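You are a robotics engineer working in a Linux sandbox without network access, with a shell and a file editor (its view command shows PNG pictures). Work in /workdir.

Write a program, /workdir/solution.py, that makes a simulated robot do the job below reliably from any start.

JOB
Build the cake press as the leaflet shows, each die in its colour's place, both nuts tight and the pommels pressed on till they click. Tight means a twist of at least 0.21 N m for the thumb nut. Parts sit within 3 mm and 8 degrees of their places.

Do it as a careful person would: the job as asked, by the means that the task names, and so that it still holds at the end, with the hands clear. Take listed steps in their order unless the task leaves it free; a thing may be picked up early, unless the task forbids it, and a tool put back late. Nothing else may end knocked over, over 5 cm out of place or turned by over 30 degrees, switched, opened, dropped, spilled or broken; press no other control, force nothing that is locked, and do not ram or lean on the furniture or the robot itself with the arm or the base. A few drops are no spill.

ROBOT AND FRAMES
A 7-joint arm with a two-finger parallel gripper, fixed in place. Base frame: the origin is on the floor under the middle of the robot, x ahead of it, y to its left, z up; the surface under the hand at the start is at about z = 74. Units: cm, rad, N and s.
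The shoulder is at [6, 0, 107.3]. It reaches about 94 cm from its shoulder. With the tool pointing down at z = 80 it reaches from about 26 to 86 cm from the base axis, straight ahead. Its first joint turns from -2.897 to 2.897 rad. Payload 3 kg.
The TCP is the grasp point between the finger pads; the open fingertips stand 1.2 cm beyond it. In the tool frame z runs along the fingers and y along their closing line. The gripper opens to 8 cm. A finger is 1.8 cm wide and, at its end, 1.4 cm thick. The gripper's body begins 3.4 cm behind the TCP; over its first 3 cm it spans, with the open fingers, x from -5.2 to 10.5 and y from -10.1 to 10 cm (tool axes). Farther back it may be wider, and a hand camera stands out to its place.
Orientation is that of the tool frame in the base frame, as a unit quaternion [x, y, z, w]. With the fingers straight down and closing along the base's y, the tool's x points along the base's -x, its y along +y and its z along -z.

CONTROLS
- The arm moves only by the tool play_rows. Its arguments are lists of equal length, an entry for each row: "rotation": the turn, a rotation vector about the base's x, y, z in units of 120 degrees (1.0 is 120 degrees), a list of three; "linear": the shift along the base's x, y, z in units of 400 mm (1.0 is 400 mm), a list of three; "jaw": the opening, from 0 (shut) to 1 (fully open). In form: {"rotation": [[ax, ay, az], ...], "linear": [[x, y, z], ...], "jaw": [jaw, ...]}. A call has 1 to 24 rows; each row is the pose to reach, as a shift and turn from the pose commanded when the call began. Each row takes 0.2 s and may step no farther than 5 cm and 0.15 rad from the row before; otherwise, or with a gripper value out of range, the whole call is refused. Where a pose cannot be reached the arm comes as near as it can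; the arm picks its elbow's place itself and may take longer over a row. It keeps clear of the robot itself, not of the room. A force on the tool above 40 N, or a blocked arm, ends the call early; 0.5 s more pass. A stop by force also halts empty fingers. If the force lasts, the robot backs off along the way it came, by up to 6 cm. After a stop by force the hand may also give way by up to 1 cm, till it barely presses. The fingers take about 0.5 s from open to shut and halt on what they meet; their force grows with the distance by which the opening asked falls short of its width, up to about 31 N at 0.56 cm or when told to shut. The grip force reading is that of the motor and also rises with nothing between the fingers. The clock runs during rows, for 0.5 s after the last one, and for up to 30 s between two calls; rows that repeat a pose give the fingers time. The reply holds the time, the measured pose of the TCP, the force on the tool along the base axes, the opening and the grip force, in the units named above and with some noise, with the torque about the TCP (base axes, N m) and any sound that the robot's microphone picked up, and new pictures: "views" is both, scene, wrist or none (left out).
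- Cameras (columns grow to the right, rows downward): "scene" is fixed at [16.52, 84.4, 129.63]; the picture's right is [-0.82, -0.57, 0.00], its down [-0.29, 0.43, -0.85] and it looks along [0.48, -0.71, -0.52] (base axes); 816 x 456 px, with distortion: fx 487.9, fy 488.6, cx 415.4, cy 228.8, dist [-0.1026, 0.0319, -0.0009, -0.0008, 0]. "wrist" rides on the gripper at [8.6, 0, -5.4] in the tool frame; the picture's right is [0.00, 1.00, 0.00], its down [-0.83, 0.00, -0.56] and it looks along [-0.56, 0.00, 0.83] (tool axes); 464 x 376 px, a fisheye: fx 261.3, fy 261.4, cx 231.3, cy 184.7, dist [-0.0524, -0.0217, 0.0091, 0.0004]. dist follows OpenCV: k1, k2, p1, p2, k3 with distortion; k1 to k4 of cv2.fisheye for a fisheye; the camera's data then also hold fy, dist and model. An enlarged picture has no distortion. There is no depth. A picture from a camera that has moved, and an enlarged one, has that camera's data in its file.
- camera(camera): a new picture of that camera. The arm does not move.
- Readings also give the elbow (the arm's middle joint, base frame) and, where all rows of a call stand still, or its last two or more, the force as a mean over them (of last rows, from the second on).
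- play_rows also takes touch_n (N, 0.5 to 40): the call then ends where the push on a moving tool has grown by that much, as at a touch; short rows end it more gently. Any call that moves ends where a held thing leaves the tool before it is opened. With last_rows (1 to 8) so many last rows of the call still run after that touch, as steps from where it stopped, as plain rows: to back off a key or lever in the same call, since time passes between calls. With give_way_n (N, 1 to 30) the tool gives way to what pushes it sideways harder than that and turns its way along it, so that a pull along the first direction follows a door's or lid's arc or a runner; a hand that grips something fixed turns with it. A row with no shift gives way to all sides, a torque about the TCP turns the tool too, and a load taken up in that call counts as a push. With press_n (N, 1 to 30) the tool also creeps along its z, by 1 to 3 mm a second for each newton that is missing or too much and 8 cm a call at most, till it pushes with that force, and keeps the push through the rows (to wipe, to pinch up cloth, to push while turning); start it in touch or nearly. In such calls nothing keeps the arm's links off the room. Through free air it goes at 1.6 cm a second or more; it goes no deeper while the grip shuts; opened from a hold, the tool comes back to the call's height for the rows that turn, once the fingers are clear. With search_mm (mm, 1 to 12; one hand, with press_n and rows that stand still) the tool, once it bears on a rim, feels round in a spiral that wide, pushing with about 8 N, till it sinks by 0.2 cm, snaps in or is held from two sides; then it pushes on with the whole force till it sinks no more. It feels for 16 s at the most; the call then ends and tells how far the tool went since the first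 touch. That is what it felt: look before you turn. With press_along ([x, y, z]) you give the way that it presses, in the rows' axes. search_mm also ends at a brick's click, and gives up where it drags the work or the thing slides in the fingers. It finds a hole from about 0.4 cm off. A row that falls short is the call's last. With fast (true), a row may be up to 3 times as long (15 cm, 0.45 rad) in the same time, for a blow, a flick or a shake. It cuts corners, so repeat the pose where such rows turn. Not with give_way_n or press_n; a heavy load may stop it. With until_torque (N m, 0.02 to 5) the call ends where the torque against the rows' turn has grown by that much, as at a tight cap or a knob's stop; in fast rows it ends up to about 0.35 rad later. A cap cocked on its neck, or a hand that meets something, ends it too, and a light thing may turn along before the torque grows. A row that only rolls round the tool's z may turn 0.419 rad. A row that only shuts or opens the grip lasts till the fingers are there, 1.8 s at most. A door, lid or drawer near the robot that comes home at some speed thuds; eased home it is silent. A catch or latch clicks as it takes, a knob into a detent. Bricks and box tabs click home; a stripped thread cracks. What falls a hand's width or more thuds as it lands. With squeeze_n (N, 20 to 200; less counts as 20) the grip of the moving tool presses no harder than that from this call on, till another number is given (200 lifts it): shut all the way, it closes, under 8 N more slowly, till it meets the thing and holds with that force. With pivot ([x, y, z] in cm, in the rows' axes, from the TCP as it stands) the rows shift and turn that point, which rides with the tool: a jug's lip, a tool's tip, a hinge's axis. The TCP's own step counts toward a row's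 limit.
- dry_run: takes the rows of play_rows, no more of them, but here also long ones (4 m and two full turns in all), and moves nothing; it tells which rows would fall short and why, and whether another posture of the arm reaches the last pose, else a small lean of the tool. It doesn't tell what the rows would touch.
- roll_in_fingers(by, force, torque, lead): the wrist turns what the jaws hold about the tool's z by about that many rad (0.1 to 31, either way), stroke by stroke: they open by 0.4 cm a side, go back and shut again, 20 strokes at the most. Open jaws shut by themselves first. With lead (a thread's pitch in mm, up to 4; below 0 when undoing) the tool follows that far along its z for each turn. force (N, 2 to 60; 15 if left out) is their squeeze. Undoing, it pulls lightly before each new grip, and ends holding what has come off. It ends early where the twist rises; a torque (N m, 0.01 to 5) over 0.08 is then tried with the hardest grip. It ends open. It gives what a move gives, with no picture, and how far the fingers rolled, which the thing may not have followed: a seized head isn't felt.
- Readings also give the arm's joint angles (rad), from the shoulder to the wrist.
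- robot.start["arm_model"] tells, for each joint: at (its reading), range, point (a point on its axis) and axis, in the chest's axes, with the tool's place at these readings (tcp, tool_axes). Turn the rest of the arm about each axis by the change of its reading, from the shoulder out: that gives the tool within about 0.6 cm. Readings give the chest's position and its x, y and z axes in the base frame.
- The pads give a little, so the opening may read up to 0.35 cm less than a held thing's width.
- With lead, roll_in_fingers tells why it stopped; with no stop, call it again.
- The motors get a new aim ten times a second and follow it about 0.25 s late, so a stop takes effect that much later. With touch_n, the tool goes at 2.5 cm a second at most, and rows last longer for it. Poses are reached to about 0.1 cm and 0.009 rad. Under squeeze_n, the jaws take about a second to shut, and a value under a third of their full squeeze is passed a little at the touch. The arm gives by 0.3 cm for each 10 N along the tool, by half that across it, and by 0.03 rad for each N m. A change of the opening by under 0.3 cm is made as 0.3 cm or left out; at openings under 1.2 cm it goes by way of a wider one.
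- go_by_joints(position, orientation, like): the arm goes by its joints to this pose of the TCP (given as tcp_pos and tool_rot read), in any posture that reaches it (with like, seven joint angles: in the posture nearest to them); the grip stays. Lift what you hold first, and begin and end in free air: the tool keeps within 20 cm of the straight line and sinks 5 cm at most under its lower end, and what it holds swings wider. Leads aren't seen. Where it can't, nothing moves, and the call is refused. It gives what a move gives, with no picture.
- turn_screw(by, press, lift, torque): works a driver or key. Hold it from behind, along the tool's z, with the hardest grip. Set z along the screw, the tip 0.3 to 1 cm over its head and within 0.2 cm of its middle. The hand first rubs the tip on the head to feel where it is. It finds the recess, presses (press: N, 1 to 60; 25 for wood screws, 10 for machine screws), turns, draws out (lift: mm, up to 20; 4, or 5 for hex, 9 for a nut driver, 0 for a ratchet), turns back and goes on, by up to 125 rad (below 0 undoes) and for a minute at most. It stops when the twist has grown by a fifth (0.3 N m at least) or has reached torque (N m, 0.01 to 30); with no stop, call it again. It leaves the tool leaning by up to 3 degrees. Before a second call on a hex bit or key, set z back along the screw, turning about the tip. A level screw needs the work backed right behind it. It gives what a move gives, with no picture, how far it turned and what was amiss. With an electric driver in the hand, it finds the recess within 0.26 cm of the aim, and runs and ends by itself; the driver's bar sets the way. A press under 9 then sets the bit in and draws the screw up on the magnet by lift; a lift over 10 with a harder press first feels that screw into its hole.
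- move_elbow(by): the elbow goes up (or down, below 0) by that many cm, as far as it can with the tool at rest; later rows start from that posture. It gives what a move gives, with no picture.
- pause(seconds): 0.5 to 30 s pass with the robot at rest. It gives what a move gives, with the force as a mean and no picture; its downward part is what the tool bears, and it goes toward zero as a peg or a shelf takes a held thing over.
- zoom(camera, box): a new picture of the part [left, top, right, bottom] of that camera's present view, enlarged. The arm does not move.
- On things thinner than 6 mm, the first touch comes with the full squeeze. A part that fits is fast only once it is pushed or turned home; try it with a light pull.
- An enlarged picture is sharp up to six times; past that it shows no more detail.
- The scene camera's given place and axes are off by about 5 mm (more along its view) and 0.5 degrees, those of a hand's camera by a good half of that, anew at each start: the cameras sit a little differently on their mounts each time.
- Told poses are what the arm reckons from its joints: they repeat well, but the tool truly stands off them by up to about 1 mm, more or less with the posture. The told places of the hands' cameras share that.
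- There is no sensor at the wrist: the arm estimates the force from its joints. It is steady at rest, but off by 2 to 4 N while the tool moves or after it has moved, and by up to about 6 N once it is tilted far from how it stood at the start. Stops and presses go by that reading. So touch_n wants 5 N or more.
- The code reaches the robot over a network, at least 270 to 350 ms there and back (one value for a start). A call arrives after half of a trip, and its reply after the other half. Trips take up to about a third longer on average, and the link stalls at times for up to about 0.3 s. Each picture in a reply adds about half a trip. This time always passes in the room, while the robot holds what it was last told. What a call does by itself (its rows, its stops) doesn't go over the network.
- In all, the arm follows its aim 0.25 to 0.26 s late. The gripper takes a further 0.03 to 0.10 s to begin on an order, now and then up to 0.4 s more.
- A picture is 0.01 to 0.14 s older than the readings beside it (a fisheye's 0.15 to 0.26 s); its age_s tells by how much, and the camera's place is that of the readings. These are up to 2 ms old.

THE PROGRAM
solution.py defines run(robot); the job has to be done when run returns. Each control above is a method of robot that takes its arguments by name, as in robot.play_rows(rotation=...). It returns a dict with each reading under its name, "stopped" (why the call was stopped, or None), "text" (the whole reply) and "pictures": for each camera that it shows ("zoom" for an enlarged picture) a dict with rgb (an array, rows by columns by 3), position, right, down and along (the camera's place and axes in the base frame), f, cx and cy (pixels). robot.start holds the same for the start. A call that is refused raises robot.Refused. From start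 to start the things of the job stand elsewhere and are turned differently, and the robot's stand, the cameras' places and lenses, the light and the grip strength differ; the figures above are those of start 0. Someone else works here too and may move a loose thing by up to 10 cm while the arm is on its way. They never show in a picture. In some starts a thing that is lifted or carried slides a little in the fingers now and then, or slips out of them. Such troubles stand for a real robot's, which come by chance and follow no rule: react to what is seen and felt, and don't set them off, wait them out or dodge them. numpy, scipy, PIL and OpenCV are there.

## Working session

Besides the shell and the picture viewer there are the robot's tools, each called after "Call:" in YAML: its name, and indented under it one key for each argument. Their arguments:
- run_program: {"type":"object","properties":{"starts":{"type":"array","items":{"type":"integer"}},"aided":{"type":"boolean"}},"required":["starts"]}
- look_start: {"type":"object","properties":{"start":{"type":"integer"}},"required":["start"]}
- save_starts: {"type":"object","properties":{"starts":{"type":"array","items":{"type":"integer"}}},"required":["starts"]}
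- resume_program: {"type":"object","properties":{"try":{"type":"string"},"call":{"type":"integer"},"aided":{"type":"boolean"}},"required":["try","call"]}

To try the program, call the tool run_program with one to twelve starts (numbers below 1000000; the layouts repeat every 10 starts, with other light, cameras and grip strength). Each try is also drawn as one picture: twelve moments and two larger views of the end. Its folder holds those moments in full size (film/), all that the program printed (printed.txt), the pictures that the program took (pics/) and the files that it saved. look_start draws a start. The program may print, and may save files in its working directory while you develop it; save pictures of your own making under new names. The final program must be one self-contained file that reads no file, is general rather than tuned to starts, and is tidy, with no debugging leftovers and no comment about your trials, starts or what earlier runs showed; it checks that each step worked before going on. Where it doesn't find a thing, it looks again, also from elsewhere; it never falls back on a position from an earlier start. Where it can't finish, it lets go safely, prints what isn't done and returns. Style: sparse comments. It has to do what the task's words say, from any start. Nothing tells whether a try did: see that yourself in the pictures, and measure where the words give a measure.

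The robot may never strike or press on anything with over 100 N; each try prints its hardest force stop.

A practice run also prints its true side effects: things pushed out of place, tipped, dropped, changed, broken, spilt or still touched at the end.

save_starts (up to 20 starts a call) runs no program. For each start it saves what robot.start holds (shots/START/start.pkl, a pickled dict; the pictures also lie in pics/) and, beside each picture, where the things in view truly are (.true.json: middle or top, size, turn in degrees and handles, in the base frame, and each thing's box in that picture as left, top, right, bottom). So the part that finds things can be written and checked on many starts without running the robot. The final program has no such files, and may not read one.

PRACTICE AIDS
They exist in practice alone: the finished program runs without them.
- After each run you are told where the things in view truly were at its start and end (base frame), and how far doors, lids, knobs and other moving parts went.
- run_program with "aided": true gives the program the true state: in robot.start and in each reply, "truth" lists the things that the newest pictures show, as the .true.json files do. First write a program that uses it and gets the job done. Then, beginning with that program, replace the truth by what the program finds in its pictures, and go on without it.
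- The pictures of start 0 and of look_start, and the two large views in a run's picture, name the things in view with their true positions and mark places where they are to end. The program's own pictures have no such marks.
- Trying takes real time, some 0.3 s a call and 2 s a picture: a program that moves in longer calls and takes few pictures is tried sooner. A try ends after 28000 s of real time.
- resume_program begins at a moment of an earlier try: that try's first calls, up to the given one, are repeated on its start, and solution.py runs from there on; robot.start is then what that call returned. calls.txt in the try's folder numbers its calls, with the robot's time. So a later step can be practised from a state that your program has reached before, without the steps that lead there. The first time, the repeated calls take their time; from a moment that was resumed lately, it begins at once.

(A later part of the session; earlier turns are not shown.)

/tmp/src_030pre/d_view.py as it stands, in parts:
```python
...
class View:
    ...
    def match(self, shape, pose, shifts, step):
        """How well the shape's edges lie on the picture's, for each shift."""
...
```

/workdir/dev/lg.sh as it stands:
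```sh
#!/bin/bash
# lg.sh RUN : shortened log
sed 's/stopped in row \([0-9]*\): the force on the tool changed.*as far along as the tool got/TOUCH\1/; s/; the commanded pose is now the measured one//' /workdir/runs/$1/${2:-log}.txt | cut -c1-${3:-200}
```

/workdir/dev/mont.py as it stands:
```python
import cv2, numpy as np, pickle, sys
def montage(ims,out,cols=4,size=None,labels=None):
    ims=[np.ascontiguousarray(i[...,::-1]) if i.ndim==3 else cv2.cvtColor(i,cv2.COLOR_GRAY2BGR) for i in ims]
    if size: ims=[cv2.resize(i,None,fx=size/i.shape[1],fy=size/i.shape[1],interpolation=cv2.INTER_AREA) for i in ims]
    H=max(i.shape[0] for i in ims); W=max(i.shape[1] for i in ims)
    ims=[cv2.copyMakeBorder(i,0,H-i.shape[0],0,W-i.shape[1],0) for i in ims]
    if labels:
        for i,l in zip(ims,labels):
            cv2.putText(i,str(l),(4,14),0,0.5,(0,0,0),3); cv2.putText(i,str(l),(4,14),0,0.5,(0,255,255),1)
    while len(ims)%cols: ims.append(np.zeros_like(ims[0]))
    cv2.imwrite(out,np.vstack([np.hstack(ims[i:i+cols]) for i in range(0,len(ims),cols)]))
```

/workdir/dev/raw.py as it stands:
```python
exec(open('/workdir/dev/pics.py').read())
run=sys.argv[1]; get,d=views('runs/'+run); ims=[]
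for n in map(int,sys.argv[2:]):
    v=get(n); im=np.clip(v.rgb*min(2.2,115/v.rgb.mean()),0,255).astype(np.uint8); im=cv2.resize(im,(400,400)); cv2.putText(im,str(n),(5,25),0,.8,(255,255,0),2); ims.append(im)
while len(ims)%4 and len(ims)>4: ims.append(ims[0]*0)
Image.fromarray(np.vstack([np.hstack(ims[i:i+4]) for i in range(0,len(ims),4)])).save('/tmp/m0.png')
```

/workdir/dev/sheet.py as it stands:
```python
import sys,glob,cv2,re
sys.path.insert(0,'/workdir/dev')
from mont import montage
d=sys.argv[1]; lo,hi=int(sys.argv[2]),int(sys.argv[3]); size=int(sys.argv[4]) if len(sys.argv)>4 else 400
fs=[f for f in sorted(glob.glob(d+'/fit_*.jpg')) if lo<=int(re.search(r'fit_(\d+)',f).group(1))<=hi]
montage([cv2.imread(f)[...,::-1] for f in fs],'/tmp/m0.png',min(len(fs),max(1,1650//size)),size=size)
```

```bash
cd /workdir; cat > /tmp/st.py <<'EOF'
import glob,re,collections,numpy as np
D=collections.defaultdict(list)
for f in sorted(glob.glob('runs/02[4-9]*/log.txt')+glob.glob('runs/03*/log.txt')):
    for l in open(f):
        m=re.match(r'#(\d+) (seated|hold|sight|target) ([a-z ]+) ([\d.]+) ',l)
        if m: D[m.group(2),m.group(3).replace('red ','').replace('green ','').replace('yellow ','')].append((float(m.group(4)),f.split('/')[1].replace('_start','_')+'#'+m.group(1)))
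for k in sorted(D):
    v=sorted(D[k]); print(k,len(v),'med',v[len(v)//2][0],' '.join(f'{a:.2f}@{b}' for a,b in v[:7]))
EOF
python /tmp/st.py; dev/lg.sh 030_start39 log 200 | head -8;  dev/lg.sh 030_start39 log 200 | grep -B7 -A6 "met something"
```

```text
('hold', 'bed plate') 82 med 0.914 0.76@027_16#170 0.78@024_6#129 0.79@030_36#164 0.81@029_21#103 0.82@027_14#82 0.83@028_24#119 0.83@029_24#102
('hold', 'bush') 191 med 0.965 0.67@030_37#516 0.70@030_37#513 0.80@029_20#500 0.81@030_35#525 0.82@030_35#522 0.83@030_34#472 0.84@029_27#486
('hold', 'die') 204 med 0.932 0.72@029_27#197 0.73@029_27#201 0.75@029_27#215 0.79@029_27#219 0.81@030_37#118 0.82@024_7#105 0.82@030_37#115
('hold', 'guide bar') 81 med 0.948 0.81@024_7#325 0.84@030_33#443 0.85@027_8#313 0.87@028_22#391 0.87@029_27#415 0.88@030_39#431 0.88@024_6#368
('hold', 'plunger') 171 med 0.914 0.69@028_23#410 0.70@030_39#365 0.71@028_23#431 0.75@030_39#369 0.77@028_23#407 0.77@030_33#365 0.83@030_33#362
('hold', 'pommel') 136 med 0.915 0.73@030_39#651 0.73@030_39#654 0.78@030_36#705 0.79@027_16#598 0.79@027_16#595 0.82@029_21#771 0.83@029_21#768
('hold', 'thumb nut') 123 med 0.992 0.82@027_16#530 0.83@029_27#667 0.83@029_27#645 0.84@029_27#664 0.84@027_16#527 0.85@027_16#544 0.87@030_38#634
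('hold', 'tube') 282 med 0.792 0.63@027_16#284 0.68@024_4#318 0.69@029_24#276 0.69@030_33#252 0.69@030_32#242 0.70@024_4#321 0.70@028_24#291
('seated', 'bed plate') 32 med 0.982 0.24@028_25#107 0.24@028_25#118 0.26@029_25#107 0.28@029_25#118 0.94@024_4#108 0.94@030_33#95 0.94@027_19#126
('seated', 'bush') 65 med 0.744 0.17@029_21#524 0.29@029_21#511 0.71@024_6#424 0.71@029_27#528 0.71@030_31#440 0.71@030_37#482 0.72@029_27#566
('seated', 'die') 76 med 0.904 0.72@027_8#125 0.81@030_38#190 0.83@030_39#186 0.84@029_25#217 0.84@028_22#186 0.85@024_4#151 0.86@029_24#146
('seated', 'guide bar') 22 med 0.766 0.62@030_33#449 0.65@029_21#399 0.65@030_35#454 0.69@030_31#384 0.69@030_32#380 0.69@029_29#421 0.71@027_16#407
('seated', 'plunger') 68 med 0.97 0.92@030_33#388 0.93@027_16#385 0.93@030_34#368 0.94@030_35#432 0.94@027_16#343 0.94@029_21#377 0.94@030_39#316
('seated', 'pommel') 63 med 0.703 0.16@030_30#534 0.17@030_31#590 0.17@030_30#542 0.21@030_31#606 0.51@027_8#468 0.53@028_22#600 0.53@030_31#655
('seated', 'thumb nut') 150 med 0.98 0.24@030_38#550 0.26@030_38#534 0.93@027_16#579 0.93@030_39#532 0.94@027_16#574 0.94@030_37#605 0.94@027_14#421
('seated', 'tube') 71 med 0.779 0.55@027_14#182 0.68@030_35#278 0.69@029_20#256 0.69@028_22#280 0.70@029_29#259 0.70@028_23#234 0.71@030_39#240
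('sight', 'bed plate') 94 med 0.994 0.92@027_16#81 0.93@030_35#97 0.93@028_24#90 0.93@030_35#190 0.93@030_35#78 0.93@028_22#72 0.93@028_29#95
('sight', 'bush') 107 med 0.922 0.00@030_31#446 0.09@029_20#458 0.73@029_21#460 0.73@029_27#478 0.75@029_20#492 0.77@030_34#465 0.79@030_35#517
('sight', 'die') 118 med 0.893 0.05@028_20#110 0.09@030_33#100 0.10@028_27#90 0.13@024_7#134 0.15@027_19#150 0.17@030_38#114 0.58@029_27#192
('sight', 'guide bar') 94 med 0.969 0.45@030_35#118 0.46@030_30#77 0.85@030_38#410 0.86@024_7#320 0.86@030_33#397 0.87@030_34#378 0.87@030_33#436
('sight', 'plunger') 92 med 0.904 0.69@030_39#360 0.72@028_23#365 0.82@030_31#322 0.83@028_22#305 0.84@030_31#285 0.86@030_32#300 0.86@029_27#362
('sight', 'pommel') 74 med 0.84 0.58@030_36#682 0.70@029_21#801 0.72@028_22#565 0.73@030_35#783 0.75@030_33#634 0.75@027_14#538 0.76@030_39#623
('sight', 'thumb nut') 79 med 0.993 0.51@030_37#637 0.72@030_35#698 0.76@030_35#665 0.77@029_27#659 0.78@027_16#522 0.78@030_33#581 0.78@027_16#539
('sight', 'tube') 159 med 0.784 0.05@030_32#252 0.07@024_4#284 0.14@029_21#242 0.52@030_34#275 0.52@029_24#268 0.54@028_24#283 0.63@030_32#234
('target', 'bed plate') 3 med 0.921 0.89@024_4#99 0.92@024_7#82 0.92@024_6#126
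('target', 'bush') 65 med 0.901 0.27@029_21#503 0.30@029_21#589 0.68@029_21#618 0.79@030_39#495 0.84@029_29#433 0.86@030_33#499 0.86@027_14#349
('target', 'die') 8 med 0.983 0.94@024_7#149 0.95@024_7#170 0.96@024_4#142 0.98@024_6#148 0.98@024_4#121 0.98@024_6#190 0.99@024_6#169
('target', 'guide bar') 2 med 0.901 0.89@024_7#328 0.90@024_6#370
('target', 'plunger') 68 med 0.894 0.74@030_38#372 0.76@024_6#321 0.76@027_8#270 0.77@024_6#344 0.78@024_6#299 0.80@024_7#278 0.81@030_37#333
('target', 'pommel') 50 med 0.914 0.81@030_30#581 0.82@027_16#654 0.85@030_31#641 0.86@027_16#613 0.86@030_33#641 0.86@030_35#790 0.87@030_39#699
('target', 'thumb nut') 37 med 0.791 0.73@028_23#619 0.75@027_16#478 0.75@030_37#584 0.76@030_31#517 0.77@030_38#580 0.77@030_33#534 0.77@030_34#635
('target', 'tube') 71 med 0.884 0.43@027_14#175 0.76@030_39#289 0.78@024_6#232 0.80@024_7#191 0.82@027_8#192 0.83@028_22#254 0.83@030_33#255
#0 PLAN [[4 [tip 0]] [6 [move 0.796]] [9 [move 0.539]] [10 [move 0.352]] [17 [move 0.405]]]
#7 TROUBLE the base does not look as the leaflet shows it
#18 feel TOUCH21 [65.6 4.83 76.74] [0.7 -0.5 0.4] [65.573 4.892 75.26]
#37 calibrated 9 0.032 [8.473 -0.051 -5.581] [0.288 0.356 -0.477] [62.91 5.089 75.54] -89.85
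#41 inspect [52.454 -42.516 73.94] [[pommel 0 0.95 71]]
#42 inspect [46.947 -25.22 73.94] [[plunger 0 0.88 132]]
#43 inspect [34.144 -28.776 73.94] [[plunger 0 0.89 134]]
#44 inspect [59.039 -19.387 73.94] [[plunger 0 0.94 149]]
#646 sight pommel 0.762 [0.002 -0.098 0.016] [-0 0 0.381] [5.775 -0.382 7.529]
#649 grip 2.85 43.2
#651 hold pommel 0.727 [1.839 0.014 0.872] [0.004 0.012 0.029] [-0.046 -0.293 0] 2.85
#651 park [71.141 -23.107 74.884] 72.247 72 [6.387 1.797 7.796]
#654 hold pommel 0.73 [1.825 0.003 0.879] [-0.013 -0.011 0.008] [-0.165 0.134 0] 2.85
#655 set down [-0.01 -0.013 -0.002] TOUCH13 [-0.157 1.035 -0.246 1.29 0.239 0.986 -0.218]
#660 inspect [72.521 -23.447 73.94] [[pommel 72 0.65 51] [pommel 90 0.45 0] [pommel 0 0.4 -6]]
#663 TROUBLE the hand met something on its way
#669 inspect [72.364 -23.677 73.94] [[pommel 72 0.69 62] [pommel 90 0.42 -4] [pommel 0 0.37 -11]]
#673 sight pommel 0.785 [-0.081 -0.064 -0.01] [0 0 -0.369] [180.793 1.44 4.223]
#676 grip 2.79 43.2
#678 hold pommel 1 [-1.961 0.002 0.797] [-0.114 0.003 0.001] [-0.02 -0.37 -0] 2.79
#678 park [70.753 -23.484 74.124] 10.808 0 [-89.538 53.848 -18.691]
#682 hold pommel 0.96 [-1.954 0.005 0.786] [0.007 0.002 -0.011] [-0.04 -0.088 -0] 2.79
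```

```bash
cd /workdir; sed -n '1,12p;660,665p' runs/030_start39/raw.txt | cut -c1-190; python dev/sheet.py runs/030_start39 0 12 400; cp /tmp/m0.png /tmp/m1.png; python dev/raw.py 030_start31 696 702 842 894
```

```text
#1 play_rows 4 {} 1.5 [52.37 -13.57 111.97] [1 -1.6 -0.6] 8 0 [0.234 -0.258 -0.48 2.194 -0.126 1.18 -0.18] None
#2 play_rows 5 {} 3.3 [62.7 -9.65 112.34] [1.2 -0.4 0] 8 0 [0.251 0.182 -0.461 1.689 0.077 1.466 -0.051] None
#3 move_elbow 0 {'by': 25} 4.4 [62.69 -9.65 112.32] [1 -0.4 -0.3] 8 0.1 [0.251 0.18 -0.461 1.693 0.077 1.464 -0.051] None
#4 zoom 0 {'camera': 'wrist'} None
#5 play_rows 6 {} 7.3 [58.82 2.02 107.63] [0.8 -0.1 0] 8 0 [0.377 -0.063 -0.333 2.126 -0.023 1.075 0.016] None
#6 zoom 0 {'camera': 'wrist'} None
#7 zoom 0 {'camera': 'wrist'} None
#8 play_rows 6 {'touch_n': 8} 11.6 [58.86 2 110.15] [-0.2 -0.7 0.2] 8 0.1 [0.374 -0.082 -0.328 2.08 -0.028 1.138 0.019] None
#9 play_rows 3 {} 13 [58.85 2.01 111.95] [0.8 -0.1 -0.5] 8 0.1 [0.374 -0.094 -0.325 2.047 -0.031 1.183 0.021] None
#10 play_rows 4 {} 14.7 [63.52 1.52 112.35] [-1.2 -1.3 1.1] 8 0 [0.34 0.173 -0.342 1.691 0.052 1.463 -0.035] None
#11 zoom 0 {'camera': 'wrist'} None
#12 play_rows 4 {} 17.1 [59.24 4.48 107.54] [0.2 0.2 0.1] 8 0 [0.387 -0.044 -0.3 2.108 -0.012 1.075 0.01] None
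#660 zoom 0 {'camera': 'wrist'} None
#661 play_rows 24 {} 1554.8 [73.72 -24.09 87.09] [0.1 0.3 1] 4.45 0 [-0.412 1.122 0.161 0.77 -0.138 1.623 -2.927] None
#662 play_rows 2 {} 1556.3 [74.12 -24.26 86.71] [0.8 -0.4 0.7] 4.45 0 [-0.37 1.354 0.141 0.349 -0.138 1.819 -3.133] None
#663 play_rows 15 {'touch_n': 12} 1557.7 [74.04 -24.25 85.75] [0.4 0.8 1.8] 4.45 0 [-0.377 1.314 0.136 0.449 -0.127 1.772 -3.129] None
#664 play_rows 6 {'touch_n': 8} 1558.9 [74.12 -24.26 86.11] [0.7 -0.3 0.2] 4.45 0 [-0.377 1.3 0.133 0.466 -0.124 1.765 -3.129] None
#665 play_rows 24 {} 1564.7 [64.43 -20.83 100.65] [0.4 -0.1 -1.4] 4.45 0.2 [0.009 0.311 -0.384 1.847 0.131 1.035 -0.272] None
```

View /tmp/m1.png

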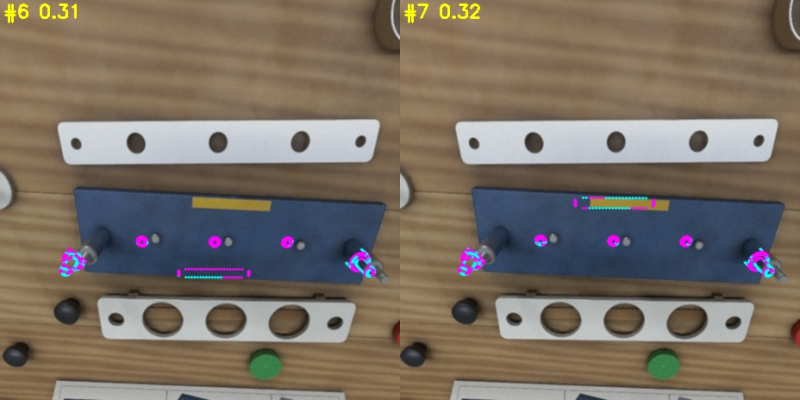

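View /tmp/m0.png

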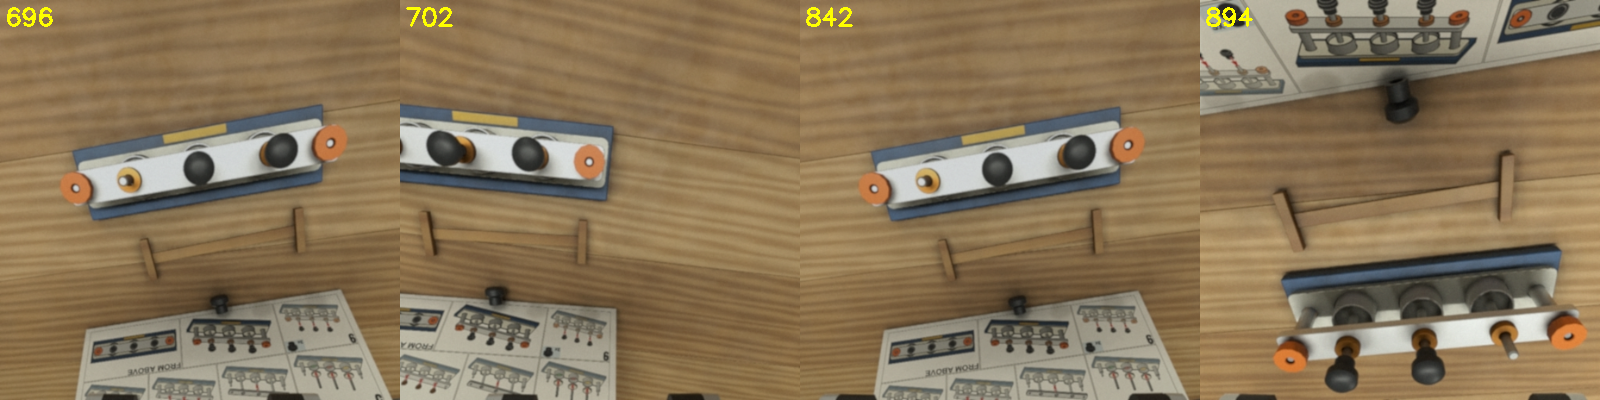

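```bash
cd /workdir; python dev/raw.py 030_start35 602 640 644 648 665 678 685 698
```

```text
(no output)
```

View /tmp/m0.png

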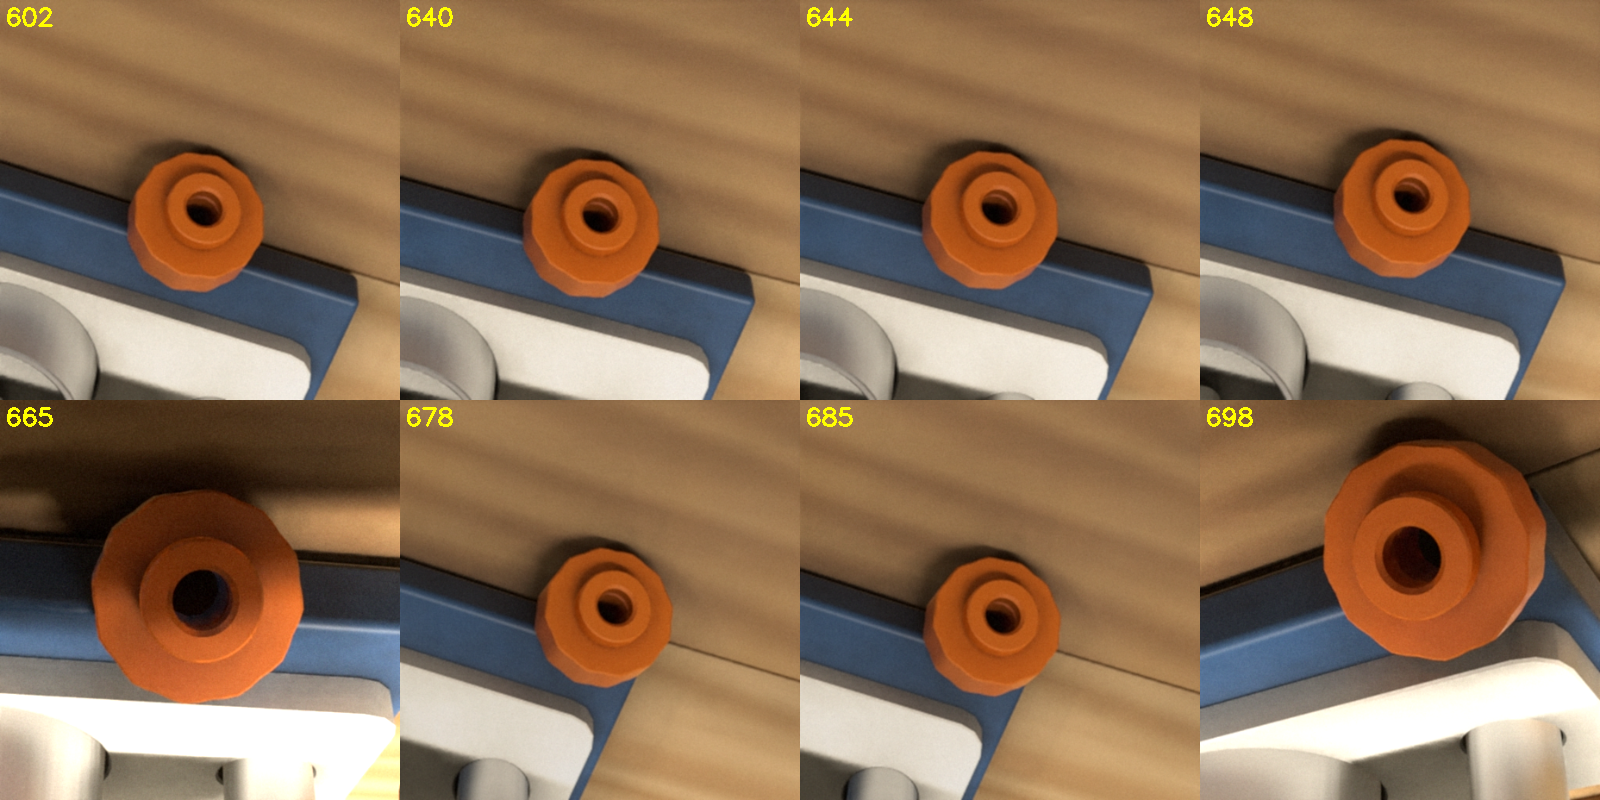

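```bash
cd /workdir; wc -l src/*.py; cat src/a_geom.py src/b_shapes.py src/c_parts.py
```

```text
  112 src/a_geom.py
   87 src/b_shapes.py
   80 src/c_parts.py
  132 src/d_view.py
  112 src/e_map.py
  143 src/f_arm.py
  193 src/g_room.py
   69 src/h_eye.py
  247 src/i_bench.py
  317 src/j_handle.py
  296 src/k_job.py
 1788 total
"""Builds the three-cake press with one arm and its wrist camera. Units: cm, rad, N."""
import itertools
from contextlib import contextmanager, suppress
from dataclasses import dataclass, field

import cv2
import numpy as np
from scipy import ndimage
from scipy.optimize import least_squares
from scipy.spatial import cKDTree
from scipy.spatial.transform import Rotation

X, Y, Z = np.eye(3)
DOWN = np.diag([-1.0, 1.0, -1.0])


class Trouble(Exception):
    """A step did not work."""


class Stopped(Trouble):
    """The arm did not get where it was sent."""


def turn(vector):
    return Rotation.from_rotvec(vector).as_matrix()


def turn_of(matrix):
    return Rotation.from_matrix(matrix).as_rotvec()


def unit(v):
    return v / np.maximum(np.linalg.norm(v, axis=-1, keepdims=True), 1e-9)


def heading(angle):
    return np.stack([np.cos(angle), np.sin(angle), np.zeros_like(angle)], -1)


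def wrap(angle, span=2 * np.pi):
    return (angle + span / 2) % span - span / 2


def apart(a, b):
    return float(np.hypot(a[0] - b[0], a[1] - b[1]))


def level(p, z):
    return np.array([p[0], p[1], z], float)


def swing(a, b):
    """The shortest turn that takes direction a to direction b."""
    axis = np.cross(a, b)
    return unit(axis) * np.arctan2(np.linalg.norm(axis), a @ b)


def ball(centre, radius):
    return centre + radius * np.vstack([np.eye(3), -np.eye(3)])


def corners(boxes):
    return np.array([corner for box in boxes for corner in itertools.product(*np.transpose(box))])


def grid(*axes):
    """All sums of steps along the given (direction, reach, step) axes."""
    lines = [np.outer(np.arange(-round(reach / step), round(reach / step) + 1) * step, way)
             for way, reach, step in axes]
    points = np.zeros((1, 3))
    for line in lines:
        points = (points[:, None] + line).reshape(-1, 3)
    return points


@dataclass
class Pose:
    p: np.ndarray
    R: np.ndarray = field(default_factory=lambda: np.eye(3))

    def __matmul__(self, other):
        return Pose(self.p + self.R @ other.p, self.R @ other.R)

    def inverse(self):
        return Pose(-self.R.T @ self.p, self.R.T)

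    def out(self, points):
        return np.asarray(points, float) @ self.R.T + self.p

    def into(self, points):
        return (np.asarray(points, float) - self.p) @ self.R

    def moved(self, shift, spin=(0, 0, 0)):
        return Pose(self.p + shift, turn(spin) @ self.R)

    def spun(self, reach, step, axis=Z):
        return [self.moved(0, spin) for spin in grid((axis, reach, step))]

    def gap(self, other):
        return float(np.linalg.norm(other.p - self.p)), float(np.linalg.norm(turn_of(other.R @ self.R.T)))

    def toward(self, other, share):
        return self.moved(share * (other.p - self.p), share * turn_of(other.R @ self.R.T))

    @property
    def tilt(self):
        return float(np.arccos(np.clip(self.R[2, 2], -1, 1)))

    @property
    def yaw(self):
        return float(np.arctan2(self.R[1, 0], self.R[0, 0]))


# Shapes. edges(eye) gives the edge points seen from there, each with the direction across its edge.

def across(points, tangents, eye):
    return unit(np.cross(tangents, points - eye))


def circle(radius, centre, count):
    angles = (np.arange(count) + 0.5) * 2 * np.pi / count
    return radius * heading(angles) + centre, heading(angles + np.pi / 2)


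class Turned:
    """A solid of revolution, given by its half section as (radius, height) corners.
    From over it, only what lies above the given height shows; rough is how far the real thing is from round."""
    CELL = 0.01

    def __init__(self, *section, above=-1.0, rough=0.0):
        self.section = np.array(section, float)
        self.radius, self.height = self.section.max(0)
        self.above, self.rough = above, rough
        solid = np.zeros((int(self.height / self.CELL) + 9, int(self.radius / self.CELL) + 9), np.uint8)
        cv2.fillPoly(solid, [np.round(self.section / self.CELL).astype(np.int32) + [0, 4]], 1)
        self.solid = cv2.erode(solid, np.ones((3, 3), np.uint8)) > 0

    def rings(self):
        corners = self.section[np.linalg.norm(self.section - np.roll(self.section, 1, 0), axis=1) > 0.3]
        middles = (self.section + np.roll(self.section, 1, 0))[np.abs(np.diff(self.section[:, 1], prepend=0)) > 3] / 2
        return np.vstack([circle(r, h * Z, int(1 + 7 * r))[0] for r, h in (*corners, *middles)])

    def edges(self, eye):
        points, normals = [], []
        sides = np.roll(self.section, -1, 0) - self.section
        ways = unit(sides)
        distance, bearing = np.hypot(eye[0], eye[1]) + 1e-6, np.arctan2(eye[1], eye[0])
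        for i, (r, h) in enumerate(self.section):
            if r > 0 and ways[i] @ ways[i - 1] < 0.93:
                p, t = circle(r, h * Z, int(30 + 25 * r))
                points.append(p)
                normals.append(across(p, t, eye))
            nr, nz = ways[i, 1], -ways[i, 0]
            length = np.linalg.norm(sides[i])
            if nr > 0.05 and length > 0.2:
                count = int(3 + 4 * length)
                rs, hs = (self.section[i] + np.outer((np.arange(count) + 0.5) / count, sides[i])).T
                cosine = (rs * nr + (hs - eye[2]) * nz) / (distance * nr)
                ok = np.abs(cosine) < 1
                for sign in (1, -1):
                    out = heading(bearing + sign * np.arccos(cosine[ok]))
                    points.append(out * rs[ok, None] + np.outer(hs[ok], Z))
                    normals.append(out * nr + nz * Z)
        points, normals = np.vstack(points), np.vstack(normals)
        rays = points[:, None] + unit(eye - points)[:, None] * np.geomspace(0.03, 11, 90)[:, None]
        rows = np.clip(rays[..., 2] / self.CELL + 4.5, 0, self.solid.shape[0] - 1).astype(int)
        cols = np.clip(np.hypot(rays[..., 0], rays[..., 1]) / self.CELL + 0.5, 0, self.solid.shape[1] - 1)
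        seen = ~self.solid[rows, cols.astype(int)].any(1) & ((points[:, 2] > self.above) | (eye[2] < 0))
        return points[seen], normals[seen]


class Drawn:
    """Level rectangles (x, y, z, length, width) and circles (x, y, z, radius)."""
    rough = 0.0

    def __init__(self, rectangles=(), circles=()):
        parts = [circle(r, np.array([x, y, z]), int(24 + 18 * r)) for x, y, z, r in circles]
        for x, y, z, length, width in rectangles:
            for sign in (1, -1):
                for along, other, a, b in ((X, Y, length, width), (Y, X, width, length)):
                    steps = np.linspace(-1, 1, int(8 + 1.5 * a)) * max(a / 2 - 0.8, 0.3 * a)
                    parts.append((np.outer(steps, along) + sign * b / 2 * other + [x, y, z],
                                  np.tile(along, (len(steps), 1))))
        self.points, self.tangents = (np.vstack(p) for p in zip(*parts))

    def edges(self, eye):
        return self.points, across(self.points, self.tangents, eye)


class Group:
    rough = 0.0

    def __init__(self, *members):
        self.members = [(shape, np.array(at, float)) for shape, at in members]

    def edges(self, eye):
        found = [(shape.edges(eye - at), at) for shape, at in self.members]
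        return np.vstack([e[0] + at for e, at in found]), np.vstack([e[1] for e, _ in found])


# The press. Heights count from each part's underside; the base's frame lies in the middle of its top,
# with x along it and the yellow stripe toward -y.

PITCH, SPAN = 7.8, 13.5
BASE_THICK, SHOULDER, STUD_TOP = 1.6, 6.2, 8.6
CARD_WIDTH, CARD_HEIGHT, CARD_SLOPE = 42.0, 29.7, np.radians(62.5)

PEG = Turned((0, 0), (0.5, 0), (0.5, 0.45), (0.35, 0.6), (0, 0.6), above=0.1)
POST = Turned((0, 0), (0.9, 0), (0.9, SHOULDER - 0.15), (0.75, SHOULDER), (0.4, SHOULDER),
              (0.4, STUD_TOP - 0.2), (0.3, STUD_TOP), (0, STUD_TOP), above=4.5)
STRIPE = Drawn([(0, -3.8, 0, 8, 1)])
PEGS = Group(*((PEG, k * PITCH * X) for k in (-1, 0, 1)))
POSTS = Group((POST, -SPAN * X), (POST, SPAN * X))
BASE = Group((STRIPE, 0 * X), (PEGS, 0 * X), (POSTS, 0 * X))
BASE_RIM = Group((STRIPE, 0 * X), (Drawn([(0, 0, 0, 32, 9)]), 0 * X))


def drilled(length, width, thick, big, small):
    holes = [(k * PITCH, 0, thick, big) for k in (-1, 0, 1)] + [(k * SPAN, 0, thick, small) for k in (-1, 1)]
    return Drawn([(0, 0, thick, length - 0.06, width - 0.06)], holes)


DIE = Turned((0, 0.7), (0.55, 0.7), (0.55, 0), (2.13, 0), (2.2, 0.07), (2.2, 1.5), (2.1, 1.6), (0, 1.6), above=0.02)
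TUBE = Turned((2.26, 0.05), (2.46, 0.05), (2.46, 3.38), (2.26, 3.38))
PLUNGER = Turned((0, 0), (2.05, 0), (2.2, 0.15), (2.2, 0.91), (0.5, 0.91), (0.5, 9.05), (0.35, 9.2), (0, 9.2))
BUSH = Turned((0.55, 0), (0.7, 0), (0.795, 0.1), (0.795, 1.04), (1.3, 1.04), (1.3, 1.86), (1.26, 1.9),
              (0.61, 1.9), (0.55, 1.84))
NUT = Turned((0.45, 0), (0.9, 0), (0.9, 0.6), (1.615, 0.6), (1.615, 1.66), (0.45, 1.66), above=0.3, rough=0.03)
POMMEL = Turned((0, 1.2), (0.55, 1.2), (0.55, 0), (0.98, 0), (0.98, 1.24), (1.5, 1.59), (1.5, 2.39), (1.15, 2.68),
                (0.6, 2.9), (0, 2.97))

# What shows of a seat from above.
DIE_TOP, TUBE_TOP = Turned(*DIE.section, above=1.0), Turned(*TUBE.section, above=3.0)
STEM_TOP, STUD = Turned(*PLUNGER.section, above=8.0), Turned(*POST.section, above=7.4)
FLANGE = Turned(*BUSH.section, above=1.1)


@dataclass(eq=False)
class Kind:
    name: str
    count: int
    shape: object
    width: float
    height: float
    tips: float           # height of the fingertips in the grasp
    face: tuple           # radius and height of the circle that shows best from above
    tint: tuple           # ranges of log red/green, green/blue and brightness against the wood
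    rests: tuple = (0,)   # the tilts, in degrees, at which it can lie on the table
    waist: float = 0.0    # where along its axis it is taken when it has fallen over
    length: float = 0.0

    def resting(self, place, R):
        """Its pose when, turned by R, it lies with its middle over a place."""
        section = np.array([(self.length / 2, 0)]) if self.length else self.shape.section
        lift = (section @ [np.hypot(*R[:2, 2]), -R[2, 2]]).max()
        return Pose(level(place - self.height / 2 * R[:, 2], place[2] + lift), R)


def die(colour, tint):
    return Kind(f'{colour} die', 1, DIE, 4.4, 1.6, 0.88, (2.2, 1.55), tint, (0, 90, 180), 1.6)


ANY = (-9, 9)
PALE = ((-0.38, -0.05), (-0.48, -0.1), (-0.25, 9))
YELLOW = die('yellow', ((-0.3, 0.2), (0.17, 9), ANY))
RED = die('red', ((0.2, 9), (-9, 0.1), ANY))
GREEN = die('green', ((-9, -0.38), (-0.2, 9), ANY))
TUBES = Kind('tube', 3, TUBE, 4.92, 3.4, 1.8, (2.36, 3.4), ((-0.2, 0.2), (-0.25, 0.17), (-9, 0.3)), (0, 90), 2.6)
PLUNGERS = Kind('plunger', 3, PLUNGER, 1.0, 9.2, 6.8, (2.2, 0.9), PALE, (0, 102), 7.0)
BUSHES = Kind('bush', 3, BUSH, 2.6, 1.9, 1.15, (1.3, 1.9), ((-0.25, 0.45), (-0.25, 9), ANY), (0, 63, 90, 180), 1.75)
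NUTS = Kind('thumb nut', 2, NUT, 3.2, 1.66, 0.35, (1.6, 1.66), ((0.1, 9), (-0.25, 9), ANY), (0, 40, 90, 180), 1.65)
POMMELS = Kind('pommel', 3, POMMEL, 3.0, 2.9, 1.1, (1.5, 2.3), ((-0.4, 0.02), (-0.55, -0.05), (-9, -0.1)),
               (0, 72, 90, 135, 180), 2.0)
ROUND = (YELLOW, RED, GREEN, TUBES, PLUNGERS, BUSHES, NUTS, POMMELS)
PLATE = Kind('bed plate', 1, drilled(31, 5.8, 0.8, 2.51, 0.98), 5.8, 0.8, 0.1, (2.5, 2.0), PALE, length=31)
BAR = Kind('guide bar', 1, drilled(30, 3.6, 1.0, 0.87, 0.48), 3.6, 1.0, 0.25, (0.85, 1.0), PALE, length=30)
STAND = Kind('base', 1, BASE, 9.0, 0, 0, (0, BASE_THICK), ((-9, -0.25), (-9, -0.36), ANY), length=32)
REST = Kind('rest under the plate', 1, None, 6.8, 1.2, 0, (), TUBES.tint, length=24)
```

```bash
cd /workdir; cat src/d_view.py src/e_map.py
```

```text
# Pictures and the fitting of shapes to them.

class View:
    """An enlarged (pinhole) picture; hidden(points) tells what the hand covers."""
    MIX = np.array([[0.3, 0.5, 0.2], [1.2, -1.2, 0], [0.45, 0.45, -0.9]], np.float32)

    def __init__(self, picture, pose, hidden=None):
        self.rgb = np.asarray(picture['rgb'], np.float32)
        self.pose, self.f = pose, picture['f']
        self.centre = np.array([picture['cx'], picture['cy']]) - 0.5
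        self.size = np.array(self.rgb.shape[1::-1])
        self.hidden = hidden or (lambda points: np.zeros(len(points), bool))
        self.sharp = cv2.GaussianBlur(self.rgb, (0, 0), 0.9) @ self.MIX.T
        self.blurred = {}

    def project(self, points):
        c = self.pose.into(points)
        return c[..., :2] / np.maximum(c[..., 2:], 1e-3) * self.f + self.centre

    def shows(self, points, margin=4):
        uv = self.project(points)
        return ((uv > margin) & (uv < self.size - 1 - margin)).all(-1)

    def sample(self, image, points):
        uv = self.project(points).astype(np.float32)
        return cv2.remap(image, uv[..., 0], uv[..., 1], cv2.INTER_LINEAR, borderMode=cv2.BORDER_REPLICATE)

    def pixel(self, point):
        return float(self.pose.into(point)[..., 2].mean() / self.f)

    def cover(self, outline):
        """From now on, what lies behind this outline counts as hidden."""
        hull, hidden = cv2.convexHull(self.project(outline).astype(np.int32)), self.hidden
        mask = cv2.fillConvexPoly(np.zeros(self.rgb.shape[:2], np.uint8), hull, 1)
        cv2.polylines(mask, [hull], True, 1, int(0.25 / self.pixel(outline)) + 1)
        self.hidden = lambda points: hidden(points) | (self.sample(mask, points[None])[0] > 0)

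    def edges(self, shape, pose):
        points, normals = shape.edges(pose.into(self.pose.p))
        points, normals = pose.out(points), normals @ pose.R.T
        seen = self.shows(points) & ~self.hidden(points)
        return points[seen], normals[seen]

    def slopes(self, blur):
        if blur not in self.blurred:
            soft = cv2.GaussianBlur(self.sharp, (0, 0), blur)
            self.blurred[blur] = [g * (blur + 1) / (soft[..., :1] + 20) for g in np.gradient(soft, axis=(0, 1))]
        return self.blurred[blur]

    def match(self, shape, pose, shifts, step):
        """How well the shape's edges lie on the picture's, for each shift."""
        points, normals = self.edges(shape, pose)
        if len(points) < 12:
            return np.zeros(len(shifts))
        thin = 1 + len(points) // 260
        points, normals = points[::thin], normals[::thin]
        blur = max(round(0.55 * step / self.pixel(points), 1), 0.8)
        places = points + shifts[:, None]
        gy, gx = (self.sample(slope, places) for slope in self.slopes(blur))
        nx, ny = unit(normals @ self.pose.R[:, :2]).T[..., None]
        force = np.linalg.norm(gx * nx + gy * ny, axis=2) - np.linalg.norm(gx * ny - gy * nx, axis=2)
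        force = np.maximum(force, 0) * self.shows(places, 0)
        return (force / (force + 0.07)).mean(1)

    def offsets(self, points, normals, reach):
        """Distance to the picture's edge along each normal, and that edge's weight."""
        pixel = self.pixel(points)
        steps = np.arange(-2 * reach - 3, 2 * reach + 4) / 2
        tangents = unit(np.cross(normals, points - self.pose.p))
        line = points[:, None] + normals[:, None] * (steps * pixel)[:, None]
        values = sum(self.sample(self.sharp, line + tangents[:, None] * k * pixel) for k in (-1.5, 0, 1.5)) / 3
        slope = np.linalg.norm(values[:, 2:] - values[:, :-2], axis=2) / (values[..., 0].mean(1, keepdims=True) + 20)
        before, here, after = slope[:, :-2], slope[:, 1:-1], slope[:, 2:]
        steps = steps[2:-2]
        peaks = np.where((here >= before) & (here > after), here, 0)
        pick = np.arange(len(points)), np.argmax(peaks * np.exp(-0.5 * (steps / (0.7 * reach)) ** 2), 1)
        bend = np.minimum(before[pick] - 2 * here[pick] + after[pick], -1e-9)
        fine = np.clip(0.5 * (before[pick] - after[pick]) / bend, -1, 1)
        force = np.maximum(peaks[pick] - 0.008, 0)
        return (steps[pick[1]] + fine / 2) * pixel, force / (force + 0.03)


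def robust(rows, offsets, weights, prior, drift, tolerance):
    """Least squares that drops outliers; prior holds each unknown's spread about -drift."""
    step = np.zeros(rows.shape[1])
    for limit in (3, 2, 1.4, 1, 1):
        miss = (offsets - rows @ step) / (limit * tolerance)
        w = weights * np.maximum(1 - miss ** 2, 0) ** 2 / tolerance ** 2
        step = np.linalg.solve(rows.T * w @ rows + np.diag(prior ** -2.0),
                               rows.T @ (w * offsets) - drift / prior ** 2)
    return step


LOOSE = (1, 1, 1, 0.15, 0.15, 0.2)


def fit(views, shape, pose, spread, frame=np.eye(3), reaches=(5, 4, 3, 2, 2)):
    """Refines a pose. spread: how far it may shift and turn along the frame's axes.
    Returns the pose and the share of the shape's edges that the pictures bear out."""
    prior, drift, support = np.maximum(np.array(spread, float), 1e-5), np.zeros(6), 0.0
    for reach in reaches:
        found = []
        for view in views:
            points, normals = view.edges(shape, pose)
            if len(points) >= 12:
                offsets, weights = view.offsets(points, normals, max(reach, int(2 * shape.rough / view.pixel(points))))
                rows = np.hstack([normals @ frame, np.cross(points - pose.p, normals) @ frame])
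                found.append((rows, offsets, weights, np.full(len(points), view.pixel(points))))
        if not found:
            return pose, 0.0
        rows, offsets, weights, pixel = (np.concatenate(f) for f in zip(*found))
        step = robust(rows, offsets, weights, prior, drift, np.maximum(pixel * (0.8 + 0.4 * reach), 2.5 * shape.rough))
        pose, drift = pose.moved(frame @ step[:3], frame @ step[3:]), drift + step
        close = np.abs(offsets - rows @ step) < np.maximum(1.1 * pixel, 0.015 + shape.rough)
        support = float(np.mean(close * np.minimum(2.5 * weights, 1)))
    return pose, support


def search(view, shape, poses, spread, axes, step, frame=np.eye(3)):
    """Tries the poses over a grid of (direction, reach) axes and refines the best places."""
    shifts = grid(*((way, reach, step) for way, reach in axes))
    scores = np.array([view.match(shape, pose, shifts, step) for pose in poses])
    results, top = [], scores.max()
    for _ in range(5):
        i, k = np.unravel_index(scores.argmax(), scores.shape)
        if scores[i, k] < 0.75 * top:
            break
        results.append(fit([view], shape, poses[i].moved(shifts[k]), spread, frame))
        scores[max(i - 1, 0):i + 2, np.linalg.norm(shifts - shifts[k], axis=1) < 1.8 * step] = 0
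    return max(results, key=lambda r: r[1])


def best_patch(mask, cell, reach, yaws, weights):
    """Score, cell and yaw at which a mask fits best to the weights(u, v) laid over it."""
    half, best = int(reach / cell), (-1.0, None, 0.0)
    y, x = np.mgrid[-half:half + 1, -half:half + 1] * cell
    for yaw in yaws:
        parts = weights(x * np.cos(yaw) + y * np.sin(yaw), y * np.cos(yaw) - x * np.sin(yaw))
        kernel = sum(weight * part / part.sum() for weight, part in parts)
        score = cv2.filter2D(mask.astype(np.float32), -1, kernel, borderType=cv2.BORDER_CONSTANT)
        if score.max() > best[0]:
            best = float(score.max()), np.unravel_index(score.argmax(), score.shape), yaw
    return best


class Ground:
    """A wide view redrawn from straight above, for finding things on the table."""
    CELL = 0.14

    def __init__(self, view, table):
        self.view, self.table, self.z = view, table, table + 1.6
        rays = np.c_[(corners([((0, 0), view.size)]) - view.centre) / view.f, np.ones(4)] @ view.pose.R.T
        feet = view.pose.p + rays * ((self.z - view.pose.p[2]) / np.minimum(rays[:, 2:], -0.4))
        xs, ys = np.meshgrid(*(np.arange(a, b, self.CELL) for a, b in zip(feet.min(0)[:2], feet.max(0))))
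        self.points = np.dstack([xs, ys, np.full_like(xs, self.z)])
        self.inside = view.shows(self.points, 2)
        self.middle = np.median(self.points[self.inside], 0)
        rgb = cv2.GaussianBlur(view.sample(view.rgb, self.points), (0, 0), 0.7)
        logs = np.log(rgb + 8)
        tint = np.dstack([-np.diff(logs), logs[..., 1]])
        woody = self.inside & self.within(tint, ((0.06, 0.45), (0.15, 0.65), ANY))
        self.tint = tint - np.median(tint[woody if woody.any() else self.inside], 0)
        self.wood = self.inside & self.within(self.tint, ((-0.12, 0.16), (-0.13, 0.2), (-1.0, 0.6)))
        soft = rgb @ View.MIX.T
        gy, gx = np.gradient(soft, axis=(0, 1))
        slope = np.sqrt((gx * gx + gy * gy).sum(2)) + 1e-6
        weight = self.inside / (slope * (slope + 0.05 * (soft[..., 0] + 20)))
        self.grain = (gx * gx - gy * gy).sum(2) * weight, (2 * gx * gy).sum(2) * weight

    @staticmethod
    def within(tint, ranges):
        low, high = np.array(ranges).T
        return ((tint > low) & (tint < high)).all(-1)

    def scale(self, height):
        return (self.view.pose.p[2] - self.z) / (self.view.pose.p[2] - self.table - height)

    def foot(self, point, height):
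        return level(self.view.pose.p + (point - self.view.pose.p) / self.scale(height), self.table)

    def rounds(self, kinds=ROUND, rise=0.0):
        """(score, kind, place) of every circle with the size and colour of a part on the wood, or this much higher."""
        found = []
        for kind in kinds:
            radius = kind.face[0] * self.scale(kind.face[1] + rise) / self.CELL
            y, x = np.mgrid[2 * (slice(-int(radius + 3), int(radius + 3) + 1),)]
            r = np.hypot(x, y) + 1e-9
            ring = np.exp(-((r - radius) ** 2))
            ring /= ring.sum() * r * r
            score = sum(cv2.filter2D(g, -1, ring * k, borderType=cv2.BORDER_CONSTANT)
                        for g, k in zip(self.grain, (x * x - y * y, 2 * x * y)))
            spokes = heading(np.arange(32) * np.pi / 16)[:, :2]
            for at in np.argwhere((score > 0.42) & (score == ndimage.maximum_filter(score, 15))):
                face, around = (tuple(np.clip(np.rint(at + spokes * d), 0, np.array(score.shape) - 1).astype(int).T)
                                for d in (0.68 * radius, radius + 1.0 / self.CELL))
                if (self.inside[face].all() and (rise or self.wood[around].mean() > 0.4)
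                        and self.within(np.median(self.tint[face], 0), kind.tint)):
                    found.append((float(score[tuple(at)]), kind, self.foot(self.points[tuple(at)], kind.face[1])))
        return sorted(found, key=lambda f: -f[0])

    def slab(self, kind):
        """Score and pose of the patch that looks most like a long part."""
        def weights(u, v):
            out = np.maximum(np.abs(u) - kind.length / 2, np.abs(v) - kind.width / 2)
            body = (out < 0) & ~((np.hypot(wrap(u, PITCH), v) < kind.face[0]) & (np.abs(u) < 1.5 * PITCH))
            return (1, body), (-1, (out < 1.5) & ~body)

        mask = cv2.blur((self.within(self.tint, kind.tint) & self.inside).astype(np.float32), (3, 3))
        score, cell, yaw = best_patch(mask[::3, ::3], 3 * self.CELL / self.scale(kind.face[1]), kind.length / 2 + 3,
                                      np.radians(np.arange(0, 180, 2)), weights)
        place = self.foot(self.points[::3, ::3][cell], kind.face[1])
        return score, Pose(place + (kind.face[1] - kind.height) * Z, turn(yaw * Z))

    def drawn(self, points):
        eye = self.view.pose.p
        return eye + (points - eye) * self.scale(points[..., 2:] - self.table)

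    def cells(self, points):
        return ((self.drawn(points) - self.points[0, 0])[..., :2] / self.CELL).astype(np.float32)

    def at(self, points, layer):
        return cv2.remap(np.asarray(layer, np.float32), self.cells(points), None, cv2.INTER_LINEAR)

    def behind(self, thing):
        hull = cv2.convexHull(self.cells(thing.points())).astype(np.int32)
        mask = cv2.fillConvexPoly(np.zeros(self.wood.shape, np.uint8), hull, 1)
        return cv2.polylines(mask, [hull], True, 1, 5) > 0

    def patches(self, kind, where, known):
        """Places of patches, of about a part's colour, that are neither wood nor one of the known things."""
        odd, coloured = self.inside & ~self.wood & where, self.within(self.tint, kind.tint)
        stark = ndimage.binary_opening(coloured & ~self.wood, iterations=2)
        for thing in known:
            odd &= ~self.behind(thing) | (stark & ~self.within(self.tint, thing.kind.tint))
        labels, count = ndimage.label(ndimage.binary_dilation(odd, iterations=3))
        coloured, places = coloured | (kind is TUBES), []
        for label in range(1, count + 1):
            patch = (labels == label) & odd
            middle = self.points[patch].mean(0)
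            if 0.8 < patch.sum() * self.CELL ** 2 < 45 and coloured[patch].mean() > 0.2:
                places += [self.foot(middle, 1.3)] * (not self.view.hidden(middle[None])[0])
        return places
```

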